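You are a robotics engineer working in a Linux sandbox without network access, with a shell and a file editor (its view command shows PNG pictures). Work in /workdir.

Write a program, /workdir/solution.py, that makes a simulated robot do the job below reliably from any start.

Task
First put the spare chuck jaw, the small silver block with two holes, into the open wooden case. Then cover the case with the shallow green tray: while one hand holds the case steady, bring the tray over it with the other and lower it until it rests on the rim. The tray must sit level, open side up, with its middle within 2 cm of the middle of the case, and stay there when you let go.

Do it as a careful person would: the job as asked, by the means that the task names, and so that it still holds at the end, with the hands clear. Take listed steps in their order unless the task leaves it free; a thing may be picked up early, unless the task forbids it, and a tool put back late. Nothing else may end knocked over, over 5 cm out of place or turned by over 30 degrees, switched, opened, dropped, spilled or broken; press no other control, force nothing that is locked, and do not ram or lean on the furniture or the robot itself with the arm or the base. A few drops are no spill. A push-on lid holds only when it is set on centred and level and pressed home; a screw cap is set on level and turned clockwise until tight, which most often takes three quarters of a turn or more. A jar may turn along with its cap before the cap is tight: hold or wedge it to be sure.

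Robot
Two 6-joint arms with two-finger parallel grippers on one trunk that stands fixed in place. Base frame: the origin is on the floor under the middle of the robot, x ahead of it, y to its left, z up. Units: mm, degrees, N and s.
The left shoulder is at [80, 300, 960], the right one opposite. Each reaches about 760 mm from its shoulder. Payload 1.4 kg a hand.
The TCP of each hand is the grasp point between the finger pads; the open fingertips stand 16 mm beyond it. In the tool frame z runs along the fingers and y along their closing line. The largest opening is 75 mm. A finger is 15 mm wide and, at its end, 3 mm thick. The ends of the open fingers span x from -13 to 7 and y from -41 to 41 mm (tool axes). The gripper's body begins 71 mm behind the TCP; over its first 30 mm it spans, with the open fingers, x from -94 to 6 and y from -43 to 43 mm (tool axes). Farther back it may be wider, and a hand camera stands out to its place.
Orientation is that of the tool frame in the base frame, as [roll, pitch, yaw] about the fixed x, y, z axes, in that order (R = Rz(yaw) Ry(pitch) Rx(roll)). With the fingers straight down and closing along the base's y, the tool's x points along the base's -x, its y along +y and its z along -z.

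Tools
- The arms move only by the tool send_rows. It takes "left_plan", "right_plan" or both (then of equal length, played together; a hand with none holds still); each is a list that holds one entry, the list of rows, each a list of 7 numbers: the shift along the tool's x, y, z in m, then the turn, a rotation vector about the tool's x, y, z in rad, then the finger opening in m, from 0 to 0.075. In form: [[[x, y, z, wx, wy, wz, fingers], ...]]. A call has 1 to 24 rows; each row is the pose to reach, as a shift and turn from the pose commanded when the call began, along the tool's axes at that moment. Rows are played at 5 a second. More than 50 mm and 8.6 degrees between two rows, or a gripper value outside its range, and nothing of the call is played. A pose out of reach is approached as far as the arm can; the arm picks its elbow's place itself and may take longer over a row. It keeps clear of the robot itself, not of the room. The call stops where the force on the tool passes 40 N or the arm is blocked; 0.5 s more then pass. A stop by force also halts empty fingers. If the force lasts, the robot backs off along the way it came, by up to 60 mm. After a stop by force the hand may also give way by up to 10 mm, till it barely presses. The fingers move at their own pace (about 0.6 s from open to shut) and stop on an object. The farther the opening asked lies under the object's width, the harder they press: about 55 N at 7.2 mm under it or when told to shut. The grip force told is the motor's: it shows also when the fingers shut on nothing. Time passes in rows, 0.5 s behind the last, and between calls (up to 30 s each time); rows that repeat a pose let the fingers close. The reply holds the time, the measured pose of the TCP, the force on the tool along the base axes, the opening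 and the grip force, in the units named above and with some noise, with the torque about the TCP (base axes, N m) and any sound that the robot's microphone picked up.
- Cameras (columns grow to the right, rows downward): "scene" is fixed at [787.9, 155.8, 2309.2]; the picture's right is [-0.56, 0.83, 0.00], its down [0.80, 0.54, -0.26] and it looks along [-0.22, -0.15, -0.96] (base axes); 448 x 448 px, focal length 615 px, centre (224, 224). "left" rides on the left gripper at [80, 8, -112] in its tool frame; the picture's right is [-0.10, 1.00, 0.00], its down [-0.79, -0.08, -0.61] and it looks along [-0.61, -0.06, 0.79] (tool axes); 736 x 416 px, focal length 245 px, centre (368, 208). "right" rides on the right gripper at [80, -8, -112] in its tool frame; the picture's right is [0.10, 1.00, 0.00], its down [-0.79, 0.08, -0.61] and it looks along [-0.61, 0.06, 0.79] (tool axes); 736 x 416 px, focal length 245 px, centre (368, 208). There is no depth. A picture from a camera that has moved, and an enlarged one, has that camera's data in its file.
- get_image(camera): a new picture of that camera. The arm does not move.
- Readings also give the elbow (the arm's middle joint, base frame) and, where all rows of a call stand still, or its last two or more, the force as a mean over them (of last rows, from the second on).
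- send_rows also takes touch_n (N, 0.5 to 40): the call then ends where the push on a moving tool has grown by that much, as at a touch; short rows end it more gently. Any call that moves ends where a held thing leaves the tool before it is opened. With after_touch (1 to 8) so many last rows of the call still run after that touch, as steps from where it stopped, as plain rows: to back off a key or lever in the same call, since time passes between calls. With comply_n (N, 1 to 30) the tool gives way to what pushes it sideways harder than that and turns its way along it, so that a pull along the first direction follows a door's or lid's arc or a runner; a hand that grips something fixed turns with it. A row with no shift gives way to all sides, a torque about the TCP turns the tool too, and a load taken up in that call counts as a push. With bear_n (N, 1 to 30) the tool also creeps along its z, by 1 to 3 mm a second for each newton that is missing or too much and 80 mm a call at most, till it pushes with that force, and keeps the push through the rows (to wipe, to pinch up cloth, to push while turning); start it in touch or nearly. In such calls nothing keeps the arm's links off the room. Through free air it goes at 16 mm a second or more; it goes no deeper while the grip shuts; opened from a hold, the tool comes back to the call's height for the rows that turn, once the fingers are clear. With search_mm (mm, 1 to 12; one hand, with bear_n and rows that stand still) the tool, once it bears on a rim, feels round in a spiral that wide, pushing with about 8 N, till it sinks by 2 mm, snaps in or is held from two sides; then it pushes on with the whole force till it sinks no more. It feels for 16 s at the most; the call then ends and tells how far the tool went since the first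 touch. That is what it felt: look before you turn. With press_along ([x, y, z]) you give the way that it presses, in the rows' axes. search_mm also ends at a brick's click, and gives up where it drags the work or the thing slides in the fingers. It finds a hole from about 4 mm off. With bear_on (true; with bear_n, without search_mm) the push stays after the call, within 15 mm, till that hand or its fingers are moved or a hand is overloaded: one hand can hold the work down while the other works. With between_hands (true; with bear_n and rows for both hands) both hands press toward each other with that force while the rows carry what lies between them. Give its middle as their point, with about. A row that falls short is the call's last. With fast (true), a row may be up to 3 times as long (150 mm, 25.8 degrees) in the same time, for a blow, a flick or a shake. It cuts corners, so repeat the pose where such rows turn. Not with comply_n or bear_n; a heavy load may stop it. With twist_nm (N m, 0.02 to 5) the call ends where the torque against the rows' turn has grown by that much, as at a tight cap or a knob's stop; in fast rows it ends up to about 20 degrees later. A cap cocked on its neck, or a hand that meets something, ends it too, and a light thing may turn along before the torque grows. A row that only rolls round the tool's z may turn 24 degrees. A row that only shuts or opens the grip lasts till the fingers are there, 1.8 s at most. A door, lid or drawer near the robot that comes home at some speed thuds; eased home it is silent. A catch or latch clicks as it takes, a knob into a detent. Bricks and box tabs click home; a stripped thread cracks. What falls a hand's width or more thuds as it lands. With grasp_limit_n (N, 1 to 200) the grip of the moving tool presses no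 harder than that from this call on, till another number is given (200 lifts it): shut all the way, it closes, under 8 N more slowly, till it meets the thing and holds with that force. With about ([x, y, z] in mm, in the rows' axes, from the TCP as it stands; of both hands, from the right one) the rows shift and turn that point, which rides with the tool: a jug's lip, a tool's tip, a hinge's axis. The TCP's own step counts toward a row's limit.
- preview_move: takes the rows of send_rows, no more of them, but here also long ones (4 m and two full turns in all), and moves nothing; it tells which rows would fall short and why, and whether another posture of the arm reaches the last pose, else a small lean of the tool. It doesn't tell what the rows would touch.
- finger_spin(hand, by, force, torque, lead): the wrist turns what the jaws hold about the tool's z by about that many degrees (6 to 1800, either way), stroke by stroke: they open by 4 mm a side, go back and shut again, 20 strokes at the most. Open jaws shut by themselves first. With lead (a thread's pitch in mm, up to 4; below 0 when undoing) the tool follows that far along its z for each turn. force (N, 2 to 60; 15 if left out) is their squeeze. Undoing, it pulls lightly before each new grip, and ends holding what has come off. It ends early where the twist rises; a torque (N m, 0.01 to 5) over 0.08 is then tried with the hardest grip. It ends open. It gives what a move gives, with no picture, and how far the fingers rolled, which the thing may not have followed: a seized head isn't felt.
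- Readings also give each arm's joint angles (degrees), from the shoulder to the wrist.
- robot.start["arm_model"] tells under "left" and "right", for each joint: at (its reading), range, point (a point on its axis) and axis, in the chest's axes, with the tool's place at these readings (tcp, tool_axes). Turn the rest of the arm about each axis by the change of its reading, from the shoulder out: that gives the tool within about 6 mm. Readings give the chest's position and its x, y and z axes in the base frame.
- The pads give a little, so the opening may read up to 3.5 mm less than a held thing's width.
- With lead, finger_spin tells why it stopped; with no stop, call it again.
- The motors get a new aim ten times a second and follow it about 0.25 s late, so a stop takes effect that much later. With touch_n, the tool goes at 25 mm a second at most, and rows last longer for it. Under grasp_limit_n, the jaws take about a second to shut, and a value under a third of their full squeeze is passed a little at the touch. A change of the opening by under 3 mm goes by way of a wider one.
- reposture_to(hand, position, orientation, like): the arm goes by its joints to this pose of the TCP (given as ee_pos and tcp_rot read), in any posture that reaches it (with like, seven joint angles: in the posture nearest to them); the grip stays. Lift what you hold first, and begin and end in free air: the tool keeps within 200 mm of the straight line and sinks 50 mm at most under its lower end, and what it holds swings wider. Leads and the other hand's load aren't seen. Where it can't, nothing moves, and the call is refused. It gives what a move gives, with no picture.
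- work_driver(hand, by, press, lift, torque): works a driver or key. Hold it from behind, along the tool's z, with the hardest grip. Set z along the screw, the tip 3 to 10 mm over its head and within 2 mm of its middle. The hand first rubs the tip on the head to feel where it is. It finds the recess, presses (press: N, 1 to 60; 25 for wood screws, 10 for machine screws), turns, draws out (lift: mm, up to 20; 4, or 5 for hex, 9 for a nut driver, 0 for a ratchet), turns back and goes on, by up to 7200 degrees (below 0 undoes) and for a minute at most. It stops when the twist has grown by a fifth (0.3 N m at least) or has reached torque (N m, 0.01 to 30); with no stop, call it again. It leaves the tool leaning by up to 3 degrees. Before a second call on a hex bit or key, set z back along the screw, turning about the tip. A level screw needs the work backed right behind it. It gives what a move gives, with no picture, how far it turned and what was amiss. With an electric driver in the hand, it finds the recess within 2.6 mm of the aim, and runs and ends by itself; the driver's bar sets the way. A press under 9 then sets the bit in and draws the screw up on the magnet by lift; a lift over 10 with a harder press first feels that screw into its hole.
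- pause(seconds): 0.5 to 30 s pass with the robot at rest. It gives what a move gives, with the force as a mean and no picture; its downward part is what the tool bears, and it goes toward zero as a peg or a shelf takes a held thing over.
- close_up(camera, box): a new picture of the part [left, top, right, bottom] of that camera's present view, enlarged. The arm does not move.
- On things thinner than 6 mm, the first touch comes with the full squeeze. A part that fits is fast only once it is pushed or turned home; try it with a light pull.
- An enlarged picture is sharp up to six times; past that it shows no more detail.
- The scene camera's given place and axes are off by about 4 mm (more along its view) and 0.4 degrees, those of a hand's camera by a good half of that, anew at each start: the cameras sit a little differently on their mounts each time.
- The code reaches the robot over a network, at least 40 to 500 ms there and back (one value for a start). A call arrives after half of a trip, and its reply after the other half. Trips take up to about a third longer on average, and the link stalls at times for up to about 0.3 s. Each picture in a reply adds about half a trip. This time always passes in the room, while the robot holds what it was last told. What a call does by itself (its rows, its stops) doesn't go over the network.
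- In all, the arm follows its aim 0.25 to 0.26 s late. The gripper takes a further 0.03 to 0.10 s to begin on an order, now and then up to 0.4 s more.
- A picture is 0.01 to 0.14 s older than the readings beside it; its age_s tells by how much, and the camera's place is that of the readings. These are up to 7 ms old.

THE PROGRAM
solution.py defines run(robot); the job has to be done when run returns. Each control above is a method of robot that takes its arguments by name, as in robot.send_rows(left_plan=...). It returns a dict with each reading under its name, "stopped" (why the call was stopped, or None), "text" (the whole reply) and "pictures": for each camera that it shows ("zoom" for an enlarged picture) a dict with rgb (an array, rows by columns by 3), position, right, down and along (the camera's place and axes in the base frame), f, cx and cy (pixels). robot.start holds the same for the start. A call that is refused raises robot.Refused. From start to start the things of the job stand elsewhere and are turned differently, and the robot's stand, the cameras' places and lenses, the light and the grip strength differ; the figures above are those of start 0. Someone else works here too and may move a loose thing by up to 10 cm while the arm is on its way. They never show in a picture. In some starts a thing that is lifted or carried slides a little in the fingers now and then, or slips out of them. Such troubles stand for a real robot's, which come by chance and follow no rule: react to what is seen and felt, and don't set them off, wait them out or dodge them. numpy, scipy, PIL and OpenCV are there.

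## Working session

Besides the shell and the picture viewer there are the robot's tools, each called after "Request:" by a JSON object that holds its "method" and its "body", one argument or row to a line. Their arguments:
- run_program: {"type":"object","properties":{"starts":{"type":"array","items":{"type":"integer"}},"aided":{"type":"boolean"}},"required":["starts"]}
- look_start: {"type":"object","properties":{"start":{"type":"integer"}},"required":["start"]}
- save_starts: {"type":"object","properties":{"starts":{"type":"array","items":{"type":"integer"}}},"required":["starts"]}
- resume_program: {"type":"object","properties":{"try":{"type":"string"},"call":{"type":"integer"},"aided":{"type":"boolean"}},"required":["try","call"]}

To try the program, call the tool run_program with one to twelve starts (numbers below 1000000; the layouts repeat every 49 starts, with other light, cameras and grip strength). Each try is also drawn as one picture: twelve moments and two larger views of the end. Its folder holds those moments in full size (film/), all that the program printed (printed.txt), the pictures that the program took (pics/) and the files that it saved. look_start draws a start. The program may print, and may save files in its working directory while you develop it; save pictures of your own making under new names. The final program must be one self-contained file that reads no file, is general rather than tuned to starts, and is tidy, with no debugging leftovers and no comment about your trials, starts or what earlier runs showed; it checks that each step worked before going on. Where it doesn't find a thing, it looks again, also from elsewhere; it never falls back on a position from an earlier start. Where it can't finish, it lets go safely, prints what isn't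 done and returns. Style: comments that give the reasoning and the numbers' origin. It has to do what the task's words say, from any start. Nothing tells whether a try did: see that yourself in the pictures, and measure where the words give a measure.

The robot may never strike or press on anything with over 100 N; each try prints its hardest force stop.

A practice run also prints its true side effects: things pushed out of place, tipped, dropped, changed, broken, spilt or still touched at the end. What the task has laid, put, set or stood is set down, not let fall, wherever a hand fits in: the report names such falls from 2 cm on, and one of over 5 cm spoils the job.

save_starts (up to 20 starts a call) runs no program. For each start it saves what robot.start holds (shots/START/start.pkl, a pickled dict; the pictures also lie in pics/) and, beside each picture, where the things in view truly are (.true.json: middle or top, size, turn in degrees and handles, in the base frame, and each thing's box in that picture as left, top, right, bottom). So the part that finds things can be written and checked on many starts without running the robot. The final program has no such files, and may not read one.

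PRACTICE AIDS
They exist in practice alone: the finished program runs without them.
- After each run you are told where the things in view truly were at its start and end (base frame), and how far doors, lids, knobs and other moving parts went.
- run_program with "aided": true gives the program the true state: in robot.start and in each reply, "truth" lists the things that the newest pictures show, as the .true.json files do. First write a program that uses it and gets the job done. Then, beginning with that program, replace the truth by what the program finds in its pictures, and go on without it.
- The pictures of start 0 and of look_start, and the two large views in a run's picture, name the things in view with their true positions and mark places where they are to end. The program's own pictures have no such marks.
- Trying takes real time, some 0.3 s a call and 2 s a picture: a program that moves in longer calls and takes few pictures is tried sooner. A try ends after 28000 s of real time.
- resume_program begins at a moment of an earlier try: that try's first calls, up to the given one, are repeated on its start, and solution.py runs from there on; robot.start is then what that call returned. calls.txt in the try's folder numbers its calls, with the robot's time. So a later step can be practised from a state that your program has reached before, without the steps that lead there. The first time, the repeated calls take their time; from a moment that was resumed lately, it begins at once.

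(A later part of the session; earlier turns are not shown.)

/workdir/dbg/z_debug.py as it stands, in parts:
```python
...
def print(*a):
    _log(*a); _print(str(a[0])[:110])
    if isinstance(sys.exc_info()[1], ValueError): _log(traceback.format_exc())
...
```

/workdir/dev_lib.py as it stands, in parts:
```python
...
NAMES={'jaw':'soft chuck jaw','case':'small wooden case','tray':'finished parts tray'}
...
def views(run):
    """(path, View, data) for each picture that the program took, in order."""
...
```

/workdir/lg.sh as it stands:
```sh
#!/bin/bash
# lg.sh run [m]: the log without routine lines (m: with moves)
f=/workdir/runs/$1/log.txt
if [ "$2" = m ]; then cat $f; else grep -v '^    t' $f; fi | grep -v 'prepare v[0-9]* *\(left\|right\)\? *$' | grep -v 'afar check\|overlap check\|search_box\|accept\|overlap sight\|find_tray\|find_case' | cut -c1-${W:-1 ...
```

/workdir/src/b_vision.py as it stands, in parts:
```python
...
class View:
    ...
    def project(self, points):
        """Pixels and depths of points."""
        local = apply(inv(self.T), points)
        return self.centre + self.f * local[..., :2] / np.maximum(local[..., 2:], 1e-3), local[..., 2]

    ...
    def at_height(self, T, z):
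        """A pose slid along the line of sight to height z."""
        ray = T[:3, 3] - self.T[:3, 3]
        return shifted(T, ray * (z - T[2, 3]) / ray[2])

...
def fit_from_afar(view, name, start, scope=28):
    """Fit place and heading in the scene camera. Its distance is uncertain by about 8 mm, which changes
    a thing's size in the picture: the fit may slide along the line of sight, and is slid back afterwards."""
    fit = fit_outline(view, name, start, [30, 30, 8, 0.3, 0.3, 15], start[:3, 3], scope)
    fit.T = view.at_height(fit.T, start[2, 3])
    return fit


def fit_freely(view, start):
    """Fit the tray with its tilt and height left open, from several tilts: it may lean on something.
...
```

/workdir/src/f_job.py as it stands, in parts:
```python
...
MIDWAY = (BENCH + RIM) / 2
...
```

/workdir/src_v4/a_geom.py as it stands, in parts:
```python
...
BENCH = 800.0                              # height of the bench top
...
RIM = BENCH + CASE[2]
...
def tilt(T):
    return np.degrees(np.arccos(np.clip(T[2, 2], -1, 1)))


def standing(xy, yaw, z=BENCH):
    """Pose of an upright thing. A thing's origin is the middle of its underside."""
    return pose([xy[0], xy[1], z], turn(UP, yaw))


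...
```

Request:
{"method": "run_program", "body": {
  "starts": [1015,1068,1002,1026,1065],
  "aided": true
}}

```text
start 1015: the program ran to its end; ended at 685 s after 461 calls; force stops 0; side effects: none; picture: runs/030_start1015/film.png
truly, at the start (base frame, mm): soft chuck jaw middle [520.0, -221.0, 820.0], turned 154.0 degrees; small wooden case middle [446.0, 77.0, 849.0], turned 90.0 degrees; finished parts tray middle [497.0, 383.0, 822.0], turned -90.0 degrees; deburrer switch middle [598.0, -140.0, 842.0], turned to -40.0 degrees (shut -40.0, open 40.0); gauge slide middle [638.0, 155.0, 845.0], slid to 0.0 (shut 0.0, open 56.0); deburring cone middle [690.0, -140.0, 918.0], turned to 0.0 degrees (shut 0.0, open 360.0); parts scale tare button middle [614.0, 605.0, 819.0], slid to -0.0 (shut 0.0, open 2.0); chip brush middle [795.0, 430.0, 808.0], turned -92.0 degrees; sponge middle [780.0, 130.0, 816.0]
truly, at the end (base frame, mm): small wooden case middle [445.0, 75.0, 849.0], turned 91.0 degrees; finished parts tray middle [448.0, 66.0, 920.0], turned 145.0 degrees; lamp key middle [301.0, -659.0, 1073.0], slid to -0.0 (shut 0.0, open 3.0); chip conveyor key middle [278.0, -659.0, 1073.0], slid to -0.0 (shut 0.0, open 3.0); coolant key middle [323.0, -659.0, 1073.0], slid to -0.0 (shut 0.0, open 3.0); home key middle [255.0, -659.0, 1073.0], slid to -0.0 (shut 0.0, open 3.0); door key middle [346.0, -659.0, 1073.0], slid to -0.0 (shut 0.0, open 3.0); feed dial middle [202.0, -653.0, 1065.0], turned to 60.0 degrees (shut -60.0, open 60.0); chuck key middle [369.0, -659.0, 1073.0], slid to -0.0 (shut 0.0, open 3.0); panel key on its tie wire middle [260.0, -668.0, 1119.0], turned to 0.0 degrees (shut 0.0, open 6.0);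 drives on key middle [408.0, -661.0, 1065.0], slid to -0.0 (shut 0.0, open 3.0); mode switch middle [147.0, -654.0, 1065.0], turned to 40.0 degrees (shut -40.0, open 40.0); deburrer switch middle [598.0, -140.0, 842.0], turned to -40.0 degrees (shut -40.0, open 40.0); way oil key middle [424.0, -680.0, 1176.0], slid to -0.0 (shut 0.0, open 3.0); deburring cone middle [690.0, -140.0, 918.0], turned to 0.0 degrees (shut 0.0, open 360.0); gauge slide middle [638.0, 155.0, 845.0], slid to 0.0 (shut 0.0, open 56.0)
truly, parts that move: deburrer switch turns from -40 (shut) to 40 (open) degrees: -40 at the start, -40 to -40 on the way, -40 at the end; gauge slide slides from 0 (shut) to 56 (open) mm: 0 at the start, 0 to 0 on the way, 0 at the end; deburring cone turns from 0 (shut) to 360 (open) degrees: 0 at the start, 0 to 0 on the way, 0 at the end; parts scale tare button slides from 0 (shut) to 2 (open) mm: -0 at the start, -0 to -0 on the way, -0 at the end; coolant key slides from 0 (shut) to 3 (open) mm: -0 at the start, -0 to -0 on the way, -0 at the end; door key slides from 0 (shut) to 3 (open) mm: -0 at the start, -0 to -0 on the way, -0 at the end; chuck key slides from 0 (shut) to 3 (open) mm: -0 at the start, -0 to -0 on the way, -0 at the end; drives on key slides from 0 (shut) to 3 (open) mm: -0 at the start, -0 to -0 on the way, -0 at the end
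Setback: the right hand does not see the jaw where it was.
Setback: the tray has slipped out of the left hand.
Setback: the case has been moved.
Setback: the case was not found.
Setback: the case was not found.
Setback: the case was not found.
Setback: the case was not found.
Setback: the case was not found.
Setback: the case was not found.
Setback: the case was not found.
Setback: the case was not found.
Setback: the case was not found.
Setback: the case was not found.
Setback: the case was not found.
Setback: the case was not found.
Setback: the case was not found.
Not done: the jaw is in the case, but the tray was not seen to rest in the middle of the rim.

start 1068: the program ran to its end; ended at 481 s after 366 calls; force stops 0; side effects: small case was pushed out of place; deburr switch was changed; picture: runs/030_start1068/film.png
truly, at the start (base frame, mm): soft chuck jaw middle [452.0, -263.0, 820.0], turned 129.0 degrees; small wooden case middle [534.0, -43.0, 849.0], turned -78.0 degrees; finished parts tray middle [478.0, 306.0, 822.0], turned -90.0 degrees; gauge slide middle [738.0, 5.0, 845.0], slid to 0.0 (shut 0.0, open 56.0)
truly, at the end (base frame, mm): soft chuck jaw middle [571.0, -229.0, 830.0], turned 167.0 degrees; small wooden case middle [570.0, -230.0, 849.0], turned -103.0 degrees; finished parts tray middle [572.0, -234.0, 920.0], turned -70.0 degrees; gauge slide middle [738.0, 5.0, 845.0], slid to -0.0 (shut 0.0, open 56.0); sponge middle [836.0, -71.0, 816.0]
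truly, parts that move: gauge slide slides from 0 (shut) to 56 (open) mm: 0 at the start, 0 to 0 on the way, -0 at the end; deburrer switch turns from -40 (shut) to 40 (open) degrees: -40 at the start, -40 to 0.2 on the way, 0.2 at the end; parts scale tare button slides from 0 (shut) to 2 (open) mm: -0 at the start, -0 to -0 on the way, -0 at the end
Setback: the case has been moved.
Setback: the tray has slipped out of the left hand.
Setback: the tray does not show in the hand as it should.
Setback: the left hand does not see the tray where it should be.
Setback: the left hand does not see the tray where it should be.
Setback: the left hand does not see the tray where it should be.
Setback: the left hand does not see the tray where it should be.
Setback: the left hand does not see the tray where it should be.
Setback: the left hand does not see the tray where it should be.
Setback: the left hand does not see the tray where it should be.
Setback: the left hand does not see the tray where it should be.
Setback: the left hand does not see the tray where it should be.
Setback: the left hand does not see the tray where it should be.
Setback: the left hand does not see the tray where it should be.
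Setback: the left hand does not see the tray where it should be.
Not done: the jaw is in the case, but the tray was not seen to rest in the middle of the rim.

start 1002: the program ran to its end; ended at 205 s after 122 calls; force stops 0; side effects: none; picture: runs/030_start1002/film.png
truly, at the start (base frame, mm): soft chuck jaw middle [531.0, -276.0, 820.0], turned 53.0 degrees; small wooden case middle [473.0, -75.0, 849.0], turned 12.0 degrees; finished parts tray middle [446.0, 287.0, 822.0], turned -90.0 degrees; deburrer switch middle [598.0, -190.0, 842.0], turned to -40.0 degrees (shut -40.0, open 40.0); gauge slide middle [638.0, 105.0, 845.0], slid to 0.0 (shut 0.0, open 56.0); deburring cone middle [690.0, -190.0, 918.0], turned to 0.0 degrees (shut 0.0, open 360.0); parts scale tare button middle [614.0, 555.0, 819.0], slid to -0.0 (shut 0.0, open 2.0); chip brush middle [795.0, 380.0, 808.0], turned -92.0 degrees; parts scale middle [700.0, 610.0, 809.0], turned -90.0 degrees
truly, at the end (base frame, mm): small wooden case middle [473.0, -75.0, 849.0], turned 12.0 degrees; finished parts tray middle [474.0, -70.0, 920.0], turned 166.0 degrees; feed dial middle [202.0, -703.0, 1065.0], turned to 60.0 degrees (shut -60.0, open 60.0); home key middle [255.0, -709.0, 1073.0], slid to -0.0 (shut 0.0, open 3.0); chip conveyor key middle [278.0, -709.0, 1073.0], slid to -0.0 (shut 0.0, open 3.0); mode switch middle [147.0, -704.0, 1065.0], turned to 40.0 degrees (shut -40.0, open 40.0); panel key on its tie wire middle [260.0, -718.0, 1119.0], turned to 0.0 degrees (shut 0.0, open 6.0); spindle jog key middle [222.0, -727.0, 1166.0], slid to -0.0 (shut 0.0, open 3.0); counter zero key middle [254.0, -727.0, 1166.0], slid to -0.0 (shut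 0.0, open 3.0); reset key middle [190.0, -727.0, 1166.0], slid to -0.0 (shut 0.0, open 3.0); cycle stop key middle [156.0, -727.0, 1166.0], slid to -0.0 (shut 0.0, open 3.0)
truly, parts that move: deburrer switch turns from -40 (shut) to 40 (open) degrees: -40 at the start, -40 to -40 on the way, -40 at the end; gauge slide slides from 0 (shut) to 56 (open) mm: 0 at the start, 0 to 0 on the way, 0 at the end; deburring cone turns from 0 (shut) to 360 (open) degrees: 0 at the start, 0 to 0 on the way, 0 at the end; parts scale tare button slides from 0 (shut) to 2 (open) mm: -0 at the start, -0 to -0 on the way, -0 at the end; feed dial turns from -60 (shut) to 60 (open) degrees: 60 at the start, 60 to 60 on the way, 60 at the end; home key slides from 0 (shut) to 3 (open) mm: -0 at the start, -0 to -0 on the way, -0 at the end; chip conveyor key slides from 0 (shut) to 3 (open) mm: -0 at the start, -0 to -0 on the way, -0 at the end; mode switch turns from -40 (shut) to 40 (open) degrees: 40 at the start, 40 to 40 on the way, 40 at the end
Setback: the right hand does not see the jaw where it was.
Done: the jaw is in the case and the tray rests on the rim, 4 mm from the middle.

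start 1026: the program ran to its end; ended at 175 s after 133 calls; force stops 0; side effects: none; picture: runs/030_start1026/film.png
truly, at the start (base frame, mm): soft chuck jaw middle [474.0, -278.0, 820.0], turned 172.0 degrees; small wooden case middle [497.0, -21.0, 849.0], turned 12.0 degrees; finished parts tray middle [491.0, 399.0, 822.0], turned -90.0 degrees; gauge slide middle [638.0, 155.0, 845.0], slid to 0.0 (shut 0.0, open 56.0); parts scale tare button middle [614.0, 605.0, 819.0], slid to -0.0 (shut 0.0, open 2.0); chip brush middle [795.0, 430.0, 808.0], turned -92.0 degrees
truly, at the end (base frame, mm): soft chuck jaw middle [486.0, -44.0, 830.0], turned -168.0 degrees; small wooden case middle [497.0, -22.0, 849.0], turned 12.0 degrees; finished parts tray middle [501.0, -20.0, 920.0], turned 150.0 degrees; deburrer switch middle [598.0, -140.0, 842.0], turned to -40.0 degrees (shut -40.0, open 40.0); gauge slide middle [638.0, 155.0, 845.0], slid to 0.0 (shut 0.0, open 56.0); deburring cone middle [690.0, -140.0, 918.0], turned to 0.0 degrees (shut 0.0, open 360.0)
truly, parts that move: gauge slide slides from 0 (shut) to 56 (open) mm: 0 at the start, 0 to 0 on the way, 0 at the end; parts scale tare button slides from 0 (shut) to 2 (open) mm: -0 at the start, -0 to -0 on the way, -0 at the end; deburrer switch turns from -40 (shut) to 40 (open) degrees: -40 at the start, -40 to -40 on the way, -40 at the end; deburring cone turns from 0 (shut) to 360 (open) degrees: 0 at the start, 0 to 0 on the way, 0 at the end; coolant key slides from 0 (shut) to 3 (open) mm: -0 at the start, -0 to -0 on the way, -0 at the end; door key slides from 0 (shut) to 3 (open) mm: -0 at the start, -0 to -0 on the way, -0 at the end; chuck key slides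 from 0 (shut) to 3 (open) mm: -0 at the start, -0 to -0 on the way, -0 at the end; press ram slides from 0 (shut) to 40 (open) mm: -0 at the start, -0 to -0 on the way, -0 at the end
Setback: the jaw has slipped out of the right hand.
Done: the jaw is in the case and the tray rests on the rim, 4 mm from the middle.

start 1065: the program ran to its end; ended at 159 s after 115 calls; force stops 0; side effects: none; picture: runs/030_start1065/film.png
truly, at the start (base frame, mm): soft chuck jaw middle [428.0, 11.0, 820.0], turned 13.0 degrees; small wooden case middle [540.0, 152.0, 849.0], turned -180.0 degrees; finished parts tray middle [537.0, 531.0, 822.0], turned -90.0 degrees; deburrer switch middle [648.0, -190.0, 842.0], turned to -40.0 degrees (shut -40.0, open 40.0); gauge slide middle [688.0, 105.0, 845.0], slid to 0.0 (shut 0.0, open 56.0); deburring cone middle [740.0, -190.0, 918.0], turned to 0.0 degrees (shut 0.0, open 360.0); sponge middle [830.0, 192.0, 816.0]
truly, at the end (base frame, mm): small wooden case middle [540.0, 153.0, 849.0], turned -180.0 degrees; finished parts tray middle [542.0, 152.0, 920.0], turned 150.0 degrees; home key middle [305.0, -709.0, 1073.0], slid to -0.0 (shut 0.0, open 3.0); chip conveyor key middle [328.0, -709.0, 1073.0], slid to -0.0 (shut 0.0, open 3.0); lamp key middle [351.0, -709.0, 1073.0], slid to -0.0 (shut 0.0, open 3.0); coolant key middle [373.0, -709.0, 1073.0], slid to -0.0 (shut 0.0, open 3.0); door key middle [396.0, -709.0, 1073.0], slid to -0.0 (shut 0.0, open 3.0); panel key on its tie wire middle [310.0, -718.0, 1119.0], turned to 0.0 degrees (shut 0.0, open 6.0); chuck key middle [419.0, -709.0, 1073.0], slid to -0.0 (shut 0.0, open 3.0); drives on key middle [458.0, -711.0, 1065.0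], slid to -0.0 (shut 0.0, open 3.0); way oil key middle [474.0, -730.0, 1176.0], slid to -0.0 (shut 0.0, open 3.0); handwheel middle [473.0, -745.0, 1240.0], turned to 0.0 degrees (shut 0.0, open 360.0)
truly, parts that move: deburrer switch turns from -40 (shut) to 40 (open) degrees: -40 at the start, -40 to -40 on the way, -40 at the end; gauge slide slides from 0 (shut) to 56 (open) mm: 0 at the start, 0 to 0 on the way, 0 at the end; deburring cone turns from 0 (shut) to 360 (open) degrees: 0 at the start, 0 to 0 on the way, 0 at the end; parts scale tare button slides from 0 (shut) to 2 (open) mm: -0 at the start, -0 to -0 on the way, -0 at the end; press ram slides from 0 (shut) to 40 (open) mm: -0 at the start, -0 to -0 on the way, -0 at the end; press lever turns from 0 (shut) to 70 (open) degrees: -0 at the start, -0 to -0 on the way, -0 at the end; home key slides from 0 (shut) to 3 (open) mm: -0 at the start, -0 to -0 on the way, -0 at the end; chip conveyor key slides from 0 (shut) to 3 (open) mm: -0 at the start, -0 to -0 on the way, -0 at the end
Done: the jaw is in the case and the tray rests on the rim, 1 mm from the middle.
```

```bash
cd /workdir; W=150 ./lg.sh 030_start1068 | awk '/Setback: the left hand does not see the tray/{n++} n<2' | tail -75
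```

```text
  plan_cover 0.86 lean 42 at [ 50.  -82.5] goal [ 569. -128.  898.] 160 hold True
  cross left slack 33
  fit_outline case share 0.99 seen 712 diff [ 0.  -5.5  6.  -0.8 -0.7  0.4] tilt 1.0
  learn left [  7.8   9.4 -21.    1.2   5.4   0.1]
  cross left slack 30
  fit_outline tray share 1.00 seen 620 diff [ 1.1 -1.1 -0.8  0.1 -0.3  0.1] tilt 0.3
  learn left [-0.  -8.6 -3.6 -5.4  3.6  2. ]
  plan_cover 0.86 lean 42 at [ 50.  -82.5] goal [ 569. -128.  898.] 160 hold True
  cross right slack 49
  fit_outline case share 0.93 seen 644 diff [-1.   0.5 -0.  -0.2  0.1 -0. ] tilt 0.2
  learn right [-1.6 -5.9 -1.8  0.8  1.7 -1.3]
  cross left slack 12
  fit_outline tray share 1.00 seen 540 diff [-0.6  0.4 -1.3  0.1 -0.  -0.2] tilt 0.1
  learn left [-2.1 -7.  -1.5 -5.9  3.5  2.6]
  prepare v61 left truth [497.0, 329.0, 844.0] yaw -60.0 tilt 2 | est [495. 328. 846.] yaw 120 tilt 2.2
  fit_outline tray share 1.00 seen 376 diff [-1.  -0.1 -0.   0.2 -0.3 -0.4] tilt 2.1
  prepare v62 left truth [500.0, 330.0, 956.0] yaw -60.0 tilt 6 | est [499. 330. 961.] yaw 120 tilt 2.5
  fit_outline tray share 1.00 seen 264 diff [-0.   1.4 -5.5  3.4  2.   0.7] tilt 5.5
  cross left slack 33
  prepare v63 left truth [551.0, 19.0, 952.0] yaw 0.0 tilt 22 | est [552.   6. 956.] yaw 174 tilt 17.6
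  fit_outline tray share 0.00 seen 0 diff [0. 0. 0. 0. 0. 0.] tilt 17.6
Setback: the tray does not show in the hand as it should.
  prepare v64 left truth [535.0, -34.0, 928.0] yaw -9.0 tilt 21 | est [537. -42. 934.] yaw 167 tilt 15.7
  fit_outline tray share 0.00 seen 0 diff [0. 0. 0. 0. 0. 0.] tilt 15.7
  prepare v65  truth [535.0, -34.0, 928.0] yaw -9.0 tilt 21 | est [537. -42. 934.] yaw 167 tilt 15.7
  prepare v66  truth [535.0, -34.0, 928.0] yaw -9.0 tilt 21 | est [537. -42. 934.] yaw 167 tilt 15.7
  cross left slack 22
  prepare v67  truth [477.0, 304.0, 942.0] yaw -61.0 tilt 8 | est [477. 303. 954.] yaw 120 tilt 1.2
  set_down 1.5
  cross left slack 25
  cross right slack 24
  fit_freely share 0.99 [480. 306. 803.] 120 tilt 0.5
  survey case [ 569. -236.  800.] 77 | tray [477. 306. 800.] 120 in True cpu 1.4
  plan_cover 0.60 lean 50 at [100.   82.5] goal [ 569. -236.  898.] 110 hold True
  cross left slack 27
  fit_outline case share 1.00 seen 816 diff [ 0.2  0.4  1.9 -0.1 -0.1 -0.1] tilt 0.1
  learn left [  5.7   7.9 -20.9   1.4   5.9  -0. ]
  cross left slack 36
  fit_outline tray share 1.00 seen 756 diff [ 0.3 -2.2 -1.6  0.4 -0.2  0.1] tilt 0.4
  learn left [ 1.9 -9.1 -0.4 -6.1  3.   1.9]
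  plan_cover 0.60 lean 50 at [100.   82.5] goal [ 569. -236.  898.] 110 hold True
  cross right slack 18
  fit_outline case share 0.79 seen 528 diff [ 1.2  1.6  1.9  0.3  0.1 -2.9] tilt 0.3
  learn right [-2.3 -9.5  0.1  0.3  1.6  0.7]
  cross left slack 13
  fit_outline tray share 0.94 seen 864 diff [-4.5  2.3 -0.9  0.1 -0.1 -0. ] tilt 0.1
  learn left [  7.3 -12.    4.6  -6.2   2.6   2.9]
  prepare v80 left truth [467.0, 305.0, 844.0] yaw -59.0 tilt 4 | est [465. 303. 846.] yaw 120 tilt 3.9
  fit_outline tray share 0.96 seen 204 diff [-1.8 -1.8 -0.  -0.2  0.3  0. ] tilt 4.2
  prepare v81 left truth [472.0, 308.0, 942.0] yaw -60.0 tilt 2 | est [469. 306. 945.] yaw 120 tilt 1.5
  fit_outline tray share 0.94 seen 200 diff [ 0.7  0.2 -0.6  0.   0.   0.2] tilt 1.5
  cross left slack 19
  prepare v82 left truth [582.0, -215.0, 953.0] yaw -71.0 tilt 3 | est [ 581. -222.  957.] yaw 109 tilt 2.7
  fit_outline tray share 1.00 seen 200 diff [-2.1 -0.4  0.1  0.   0.2 -0.5] tilt 2.7
  prepare v83  truth [582.0, -215.0, 953.0] yaw -71.0 tilt 3 | est [ 579. -222.  957.] yaw 109 tilt 2.7
  fit_from_afar tray_error tray share 1.00 seen 316 diff [3.3 6.1 0.4]
  set_down 2.6
  prepare v84 left truth [572.0, -234.0, 921.0] yaw -70.0 tilt 1 | est [ 568. -242.  926.] yaw 110 tilt 0.4
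  fit_outline tray share 1.00 seen 204 diff [ 0.6 -0.  -0.1  0.  -0.1  0.2] tilt 0.5
  prepare v85  truth [572.0, -234.0, 921.0] yaw -70.0 tilt 0 | est [ 569. -242.  926.] yaw 110 tilt 0.5
  fit_from_afar tray_error tray share 1.00 seen 320 diff [3.7 7.6 0.3]
  cross left slack 25
  cross right slack 23
  fit_freely share 1.00 [ 513. -281.  845.] 105 tilt 8.9
  survey case [ 569. -234.  800.] 77 | tray [ 513. -281.  845.] 105 tilt 8.9 in True cpu 1.1
  plan_tray_move 0.53 lean 50 at [100.   82.5] goal [476. 304. 800.] 120 hold False
  cross left slack 21
  fit_outline tray share 0.79 seen 588 diff [54.7 41.2 54.4 -1.2 -8.5  4.3] tilt 0.5
Setback: the left hand does not see the tray where it should be.
  cross left slack 25
  fit_freely share 1.00 [ 513. -281.  845.] 105 tilt 8.9
  survey case [ 568. -234.  800.] 77 | tray [ 513. -281.  845.] 105 tilt 8.9 in True cpu 1.4
  plan_tray_move 0.53 lean 50 at [100.   82.5] goal [476. 304. 800.] 120 hold False
  cross left slack 9
  fit_outline tray share 0.00 seen 0 diff [0. 0. 0. 0. 0. 0.] tilt 8.9
```

View /workdir/runs/030_start1068/film.png

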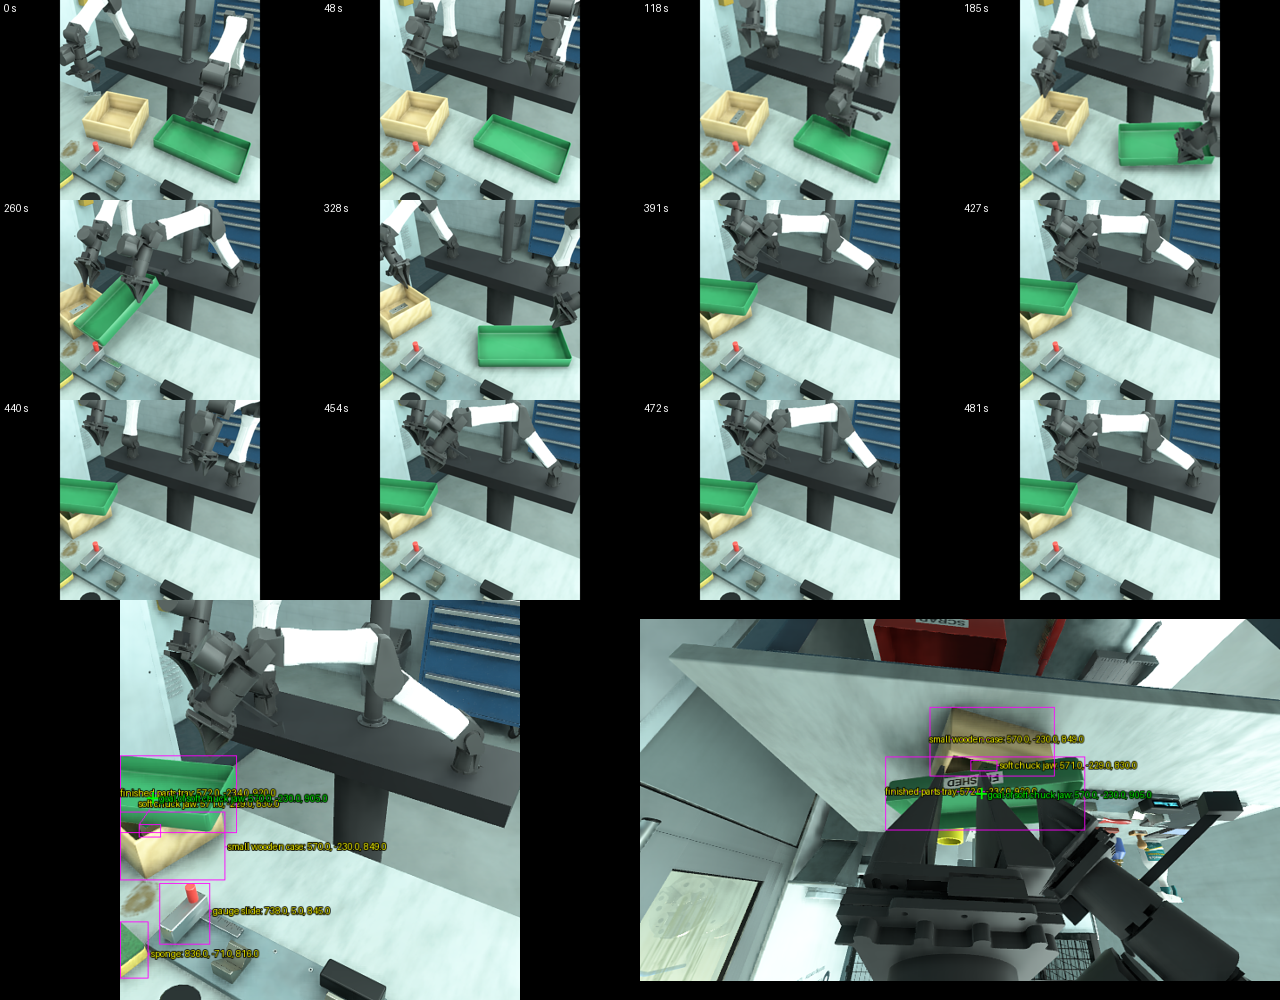

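```bash
cd /workdir && f=runs/030_start1068/log.txt; a=$(grep -n "prepare v62" $f | cut -d: -f1); b=$(grep -n "prepare v67" $f | cut -d: -f1); sed -n "$((a-1)),${b}p" $f | cut -c1-260; grep -n "Setback\|plan_cover\|plan_tray\|survey" $f | head -24 | cut -c1-140
```

```text
    t245.1 l n7  at [545. 414. 969.] err [ -1.  -5. -14.  -2.   1.  -0.] F [-8. -5. -6.] w 2.7  
  prepare v62 left truth [500.0, 330.0, 956.0] yaw -60.0 tilt 6 | est [499. 330. 961.] yaw 120 tilt 2.5
  fit_outline tray share 1.00 seen 264 diff [-0.   1.4 -5.5  3.4  2.   0.7] tilt 5.5
    t252.1 l n25  at [515.  89. 990.] err [  41. -103.  -34.  -16.   -8.  -13.] F [-20.  18.  12.] w 3.1  
  cross left slack 33
  prepare v63 left truth [551.0, 19.0, 952.0] yaw 0.0 tilt 22 | est [552.   6. 956.] yaw 174 tilt 17.6
  fit_outline tray share 0.00 seen 0 diff [0. 0. 0. 0. 0. 0.] tilt 17.6
Setback: the tray does not show in the hand as it should.
    t253.2 r n1  at [ 528. -262.  896.] err [ 1. -3.  0.  1. -0. -2.] F [-3. -4.  0.] w 25.9  
    t254.6 r n4 T at [ 522. -262.  897.] err [-4.  3.  6.  1. -0.  1.] F [ 4. -4. -1.] w 25.9  
    t256.0 r n4 T at [ 512. -262.  901.] err [ 3.  5.  4.  1. -1.  0.] F [ 3. -5. -0.] w 26.1  
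    t257.4 r n4 T at [ 502. -262.  903.] err [ 5.  8.  8.  1. -2.  1.] F [ 8. -7. -4.] w 26.1  
    t258.9 r n4 T at [ 505. -217.  928.] err [  0. -36. -15.  -5.   2.  -6.] F [ 4.  0. -1.] w 25.5  
    t260.1 r n3  at [ 488. -238.  930.] err [-4. -6. -2. -1.  1. -1.] F [4. 0. 0.] w 25.5  
  prepare v64 left truth [535.0, -34.0, 928.0] yaw -9.0 tilt 21 | est [537. -42. 934.] yaw 167 tilt 15.7
  fit_outline tray share 0.00 seen 0 diff [0. 0. 0. 0. 0. 0.] tilt 15.7
  prepare v65  truth [535.0, -34.0, 928.0] yaw -9.0 tilt 21 | est [537. -42. 934.] yaw 167 tilt 15.7
  prepare v66  truth [535.0, -34.0, 928.0] yaw -9.0 tilt 21 | est [537. -42. 934.] yaw 167 tilt 15.7
  fit_from_afar find_case case share 0.11 seen 52 diff [ 5.   1.9 -8.9]
  fit_from_afar search_box case share 0.96 seen 268 diff [ 3.2 -4.9  7.9]
  overlap accept case 0.91
    t263.5 l n9  at [445.  74. 984.] err [-34.  39.  44.  11.   7.   6.] F [ 3. -3. -1.] w 2.7  
    t268.2 l n20  at [534. 383. 956.] err [-12.   6.   0.   1.   3.  -0.] F [-4. -4. -3.] w 2.7  
  cross left slack 22
    t269.2 l n2  at [524. 387. 958.] err [-2.  2. -2.  1.  1.  0.] F [ 2.  0. -1.] w 2.7  
  prepare v67  truth [477.0, 304.0, 942.0] yaw -61.0 tilt 8 | est [477. 303. 954.] yaw 120 tilt 1.2
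16:  survey case [531. -47. 800.] 12 | tray [476. 304. 800.] 90 | jaw [ 449. -270.  800.] 130 in False cpu 2.8
32:Setback: the case has been moved.
76:  survey case [ 568. -128.  800.] 13 | tray [476. 304. 800.] 90 | jaw [ 448. -267.  800.] 130 in False cpu 6.2
148:  survey case [ 568. -128.  800.] 13 | tray [476. 304. 800.] 90 in True cpu 1.1
149:  plan_tray_move 1.08 lean -0 at [ 0.  82.5] goal [476. 304. 800.] 120 hold False
150:  plan_cover 1.08 lean -0 at [ 0.  82.5] goal [476. 304. 800.] 120 hold False
216:  survey case [ 569. -128.  800.] 13 | tray [485. 310. 800.] 120 in True cpu 1.3
217:  plan_cover 0.86 lean 42 at [ 50.  -82.5] goal [ 569. -128.  898.] 160 hold True
236:  plan_cover 0.86 lean 42 at [ 50.  -82.5] goal [ 569. -128.  898.] 160 hold True
275:Setback: the tray has slipped out of the left hand.
298:  survey case [ 569. -128.  800.] 13 | tray [499. 325. 800.] 120 in True cpu 1.1
299:  plan_cover 0.86 lean 42 at [ 50.  -82.5] goal [ 569. -128.  898.] 160 hold True
318:  plan_cover 0.86 lean 42 at [ 50.  -82.5] goal [ 569. -128.  898.] 160 hold True
364:Setback: the tray does not show in the hand as it should.
414:  survey case [ 569. -236.  800.] 77 | tray [477. 306. 800.] 120 in True cpu 1.4
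415:  plan_cover 0.60 lean 50 at [100.   82.5] goal [ 569. -236.  898.] 110 hold True
434:  plan_cover 0.60 lean 50 at [100.   82.5] goal [ 569. -236.  898.] 110 hold True
515:  survey case [ 569. -234.  800.] 77 | tray [ 513. -281.  845.] 105 tilt 8.9 in True cpu 1.1
516:  plan_tray_move 0.53 lean 50 at [100.   82.5] goal [476. 304. 800.] 120 hold False
524:Setback: the left hand does not see the tray where it should be.
534:  survey case [ 568. -234.  800.] 77 | tray [ 513. -281.  845.] 105 tilt 8.9 in True cpu 1.4
535:  plan_tray_move 0.53 lean 50 at [100.   82.5] goal [476. 304. 800.] 120 hold False
543:Setback: the left hand does not see the tray where it should be.
553:  survey case [ 568. -234.  800.] 77 | tray [ 513. -281.  845.] 105 tilt 8.9 in True cpu 1.2
```

```bash
cd /workdir && python3 - <<'E'
import re,glob,numpy as np
R=[]
for f in sorted(glob.glob('runs/01[4-9]*/log.txt')+glob.glob('runs/0[23]*/log.txt')):
    for l in open(f):
        m=re.match(r'    t(\S+) (\w) n(\d+) (T?) at \[.*?\] err \[(.*?)\] F \[(.*?)\] w (\S+) (.*)',l)
        if m and not m[4]:
            e=np.array(m[5].split(),float); R.append((np.linalg.norm(e[:3]),np.linalg.norm(e[3:]),f[5:-8],m[1],m[2],m[3],e,m[6],m[7],m[8][:50]))
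R.sort(key=lambda r:-r[0]); print(len(R),np.percentile([r[0] for r in R],[50,90,99]))
for r in R[:22]: print(f'{r[0]:.0f} {r[1]:.0f}',*r[2:])
E
cat > dev_v3.py <<'E'
# level or aslant? all enlarged scene views of a tray that no hand carries
from dev_lib import *
import sys
for run in sorted(glob.glob('runs/01[4-9]_*')+glob.glob('runs/0[23]?_*')):
    last=None
    for k,(p,v,d) in enumerate(views(run)):
        t=[t for t in d['truth'] or [] if t['name']==NAMES['tray']]
        if 'zoom' not in p or not t or any(h[2] for h in d['hands'].values()): continue
        t=t[0]; key=tuple(t['centre'])
        c=v.project(np.array(t['centre']))[0]
        if key==last or abs(c/v.size-.5).max()>(.5 if '1068' in run else .12) or (t['tilt']<3 and t['centre'][2]<830 and abs(t['yaw']+90)<1): continue
        last=key
        T=v.at_height(standing(np.add(t['centre'][:2],[6,-5]),t['yaw']+3,t['centre'][2]-22),MIDWAY)
        lv=[fit_from_afar(v,'tray',v.at_height(T,z)) for z in (BENCH,RIM)]; fr=fit_freely(v,T)
        print(run[5:],k+1,'z',t['centre'][2],'tilt',t['tilt'],'|',*[f'{f.share:.2f} {f.seen:.0f} |' for f in lv],f'free {fr.share:.2f} {fr.seen:.0f} tilt {tilt(fr.T):.0f} z {fr.T[2,3]:.0f}',flush=True)
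E
python3 dev_v3.py
```

```text
2126 [ 4.58257569 14.03566885 27.77133441]
194 16 015_start24 164.7 l 17 [-46. 187. -25.  -0.   5. -15.] -5.  2. -2. 0.0 (left hand): the held thing left the tool; the com
117 36 015_start36 304.4 l 35 [ -18. -110.  -35.   -3.    7.  -35.] -4.  0. -2. 2.2  ["left hand out of reach, approached as far as th
116 22 030_start1068 252.1 l 25 [  41. -103.  -34.  -16.   -8.  -13.] -20.  18.  12. 3.1  
110 32 015_start36 306.4 l 10 [ -14. -109.   -7.   -7.    3.  -31.] -9. -1. -4. 2.2 (left hand): the force on the tool passed its limi
97 24 015_start36 312.6 l 8 [ -8. -97.   5.  -5.   3. -23.] -10.  -1.  -5. 2.2 (left hand): the force on the tool passed its limi
68 14 030_start1068 263.5 l 9 [-34.  39.  44.  11.   7.   6.]  3. -3. -1. 2.7  
36 4 015_start36 146.0 l 4 [ 22. -26.  12.  -0.  -4.   1.]  3. -1. -2. 2.6 (left hand): the force on the tool passed its limi
35 4 015_start58 37.4 r 4 [13.  6. 32.  2. -4.  0.]  0. -1. -6. 31.8  
34 5 022_start41 38.0 l 4 [11. -8. 31. -3. -4.  0.] -2.  1. -3. 31.6  
33 8 030_start1068 203.8 l 14 [ 21.  10. -24.   3.  -7.   0.] 1. 2. 2. 13.9  
33 3 015_start36 150.3 l 2 [ 18. -14.  24.   0.  -3.   0.]  3.  0. -3. 2.6 (left hand): the force on the tool passed its limi
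33 3 018_start36 242.6 l 8 [-7. -1. 32. -1.  3.  0.]  1. -1.  2. 0.0 (left hand): the held thing left the tool; the com
33 4 017_start38 37.6 l 4 [ 9. -9. 30. -2. -3.  0.] -4.  4. -4. 32.5  
32 6 015_start24 152.7 l 17 [  7. -31.  -3.  -6.  -1.   0.] -7. 10. -2. 3.0  
30 4 029_start1015 93.6 r 4 [11.  2. 28.  0. -4.  0.] -3.  0. -7. 32.0  
30 4 017_start27 48.9 r 4 [10.  3. 28.  1. -4.  0.] -1. -0. -6. 31.6  
30 4 015_start19 58.8 r 4 [ 9.  4. 28.  2. -3. -0.] -4. -3. -6. 31.8  
29 4 015_start20 40.2 l 4 [  5. -10.  27.  -3.  -2.   0.] -2.  0. -3. 31.9  
29 0 014_start23 173.3 l 3 [-7.  3. 28.  0.  0.  0.] -8.  3.  0. 2.7  
29 4 017_start33 37.4 l 4 [ 7. -7. 27. -3. -2.  0.] -0.  1. -6. 31.6  
29 4 015_start22 40.7 r 4 [12. -2. 26.  0. -4. -0.]  1. -0. -5. 31.6  
28 4 022_start42 47.6 r 4 [ 9.  4. 26.  2. -4. -0.] -4. -2. -5. 31.7  
014_start23 38 z 920.0 tilt 0 | 0.20 148 | 1.00 664 | free 1.00 636 tilt 1 z 896
014_start31 22 z 822.0 tilt 0 | 1.00 928 | 0.47 432 | free 1.00 928 tilt 1 z 796
014_start31 38 z 920.0 tilt 0 | 0.18 164 | 1.00 928 | free 1.00 928 tilt 1 z 891
015_start15 28 z 920.0 tilt 0 | 0.20 156 | 0.97 752 | free 0.98 752 tilt 2 z 898
015_start16 28 z 920.0 tilt 0 | 0.44 372 | 0.86 712 | free 0.99 844 tilt 3 z 897
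015_start17 28 z 920.0 tilt 0 | 0.18 128 | 1.00 628 | free 1.00 628 tilt 0 z 909
015_start18 34 z 920.0 tilt 0 | 0.53 464 | 0.88 704 | free 0.97 800 tilt 2 z 898
015_start19 34 z 920.0 tilt 0 | 0.49 428 | 1.00 816 | free 1.00 824 tilt 0 z 892
015_start20 27 z 822.0 tilt 0 | 1.00 1000 | 0.46 464 | free 1.00 1000 tilt 1 z 787
015_start20 43 z 920.0 tilt 0 | 0.50 464 | 1.00 928 | free 1.00 928 tilt 1 z 888
015_start22 28 z 920.0 tilt 0 | 0.17 132 | 1.00 704 | free 1.00 704 tilt 0 z 889
015_start24 34 z 882.0 tilt 27 | 0.50 436 | 0.53 464 | free 0.97 852 tilt 26 z 863
015_start24 84 z 920.0 tilt 0 | 0.18 144 | 0.84 676 | free 0.95 776 tilt 3 z 905
015_start25 38 z 920.0 tilt 0 | 0.22 172 | 0.98 884 | free 0.99 888 tilt 1 z 899
015_start34 33 z 822.0 tilt 0 | 1.00 928 | 0.46 428 | free 1.00 928 tilt 0 z 794
015_start34 49 z 920.0 tilt 0 | 0.14 68 | 1.00 400 | free 0.80 404 tilt 5 z 898
015_start36 98 z 920.0 tilt 0 | 0.19 172 | 0.98 880 | free 0.97 876 tilt 1 z 891
015_start58 29 z 920.0 tilt 0 | 0.49 364 | 0.96 564 | free 1.00 620 tilt 4 z 902
017_start24 25 z 822.0 tilt 0 | 0.99 864 | 0.49 428 | free 0.99 864 tilt 0 z 808
017_start24 38 z 822.0 tilt 0 | 0.99 864 | 0.29 256 | free 0.99 864 tilt 0 z 809
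017_start24 54 z 920.0 tilt 0 | 0.16 136 | 0.73 616 | free 0.95 796 tilt 3 z 906
017_start26 40 z 920.0 tilt 0 | 0.20 156 | 0.97 744 | free 0.97 744 tilt 1 z 906
017_start27 34 z 920.0 tilt 0 | 0.50 304 | 1.00 520 | free 0.94 572 tilt 21 z 887
017_start32 43 z 920.0 tilt 0 | 0.59 464 | 0.96 636 | free 0.86 668 tilt 1 z 898
017_start33 30 z 920.0 tilt 0 | 0.28 172 | 0.99 444 | free 0.99 552 tilt 2 z 903
017_start35 28 z 920.0 tilt 0 | 0.48 428 | 1.00 884 | free 1.00 884 tilt 2 z 894
017_start36 38 z 920.0 tilt 0 | 0.19 164 | 0.98 864 | free 0.99 876 tilt 1 z 891
017_start38 30 z 920.0 tilt 0 | 0.19 124 | 0.88 480 | free 0.99 548 tilt 10 z 897Traceback (most recent call last):
  File "/workdir/dev_v3.py", line 6, in <module>
    for k,(p,v,d) in enumerate(views(run)):
                               ~~~~~^^^^^
  File "/workdir/dev_lib.py", line 37, in views
    v=View(pic(p)); v.T=d['T']; v.white=d['white']; v.hidden=np.unpackbits(d['hidden'])[:v.hidden.size].reshape(v.hidden.shape)
                                                             ~~~~~~~~~~~~~~~~~~~~~~~~~~~~~~~~~~~~~~~~~~~~~~~~~~^^^^^^^^^^^^^^^^
ValueError: cannot reshape array of size 200704 into shape (416,736)
```

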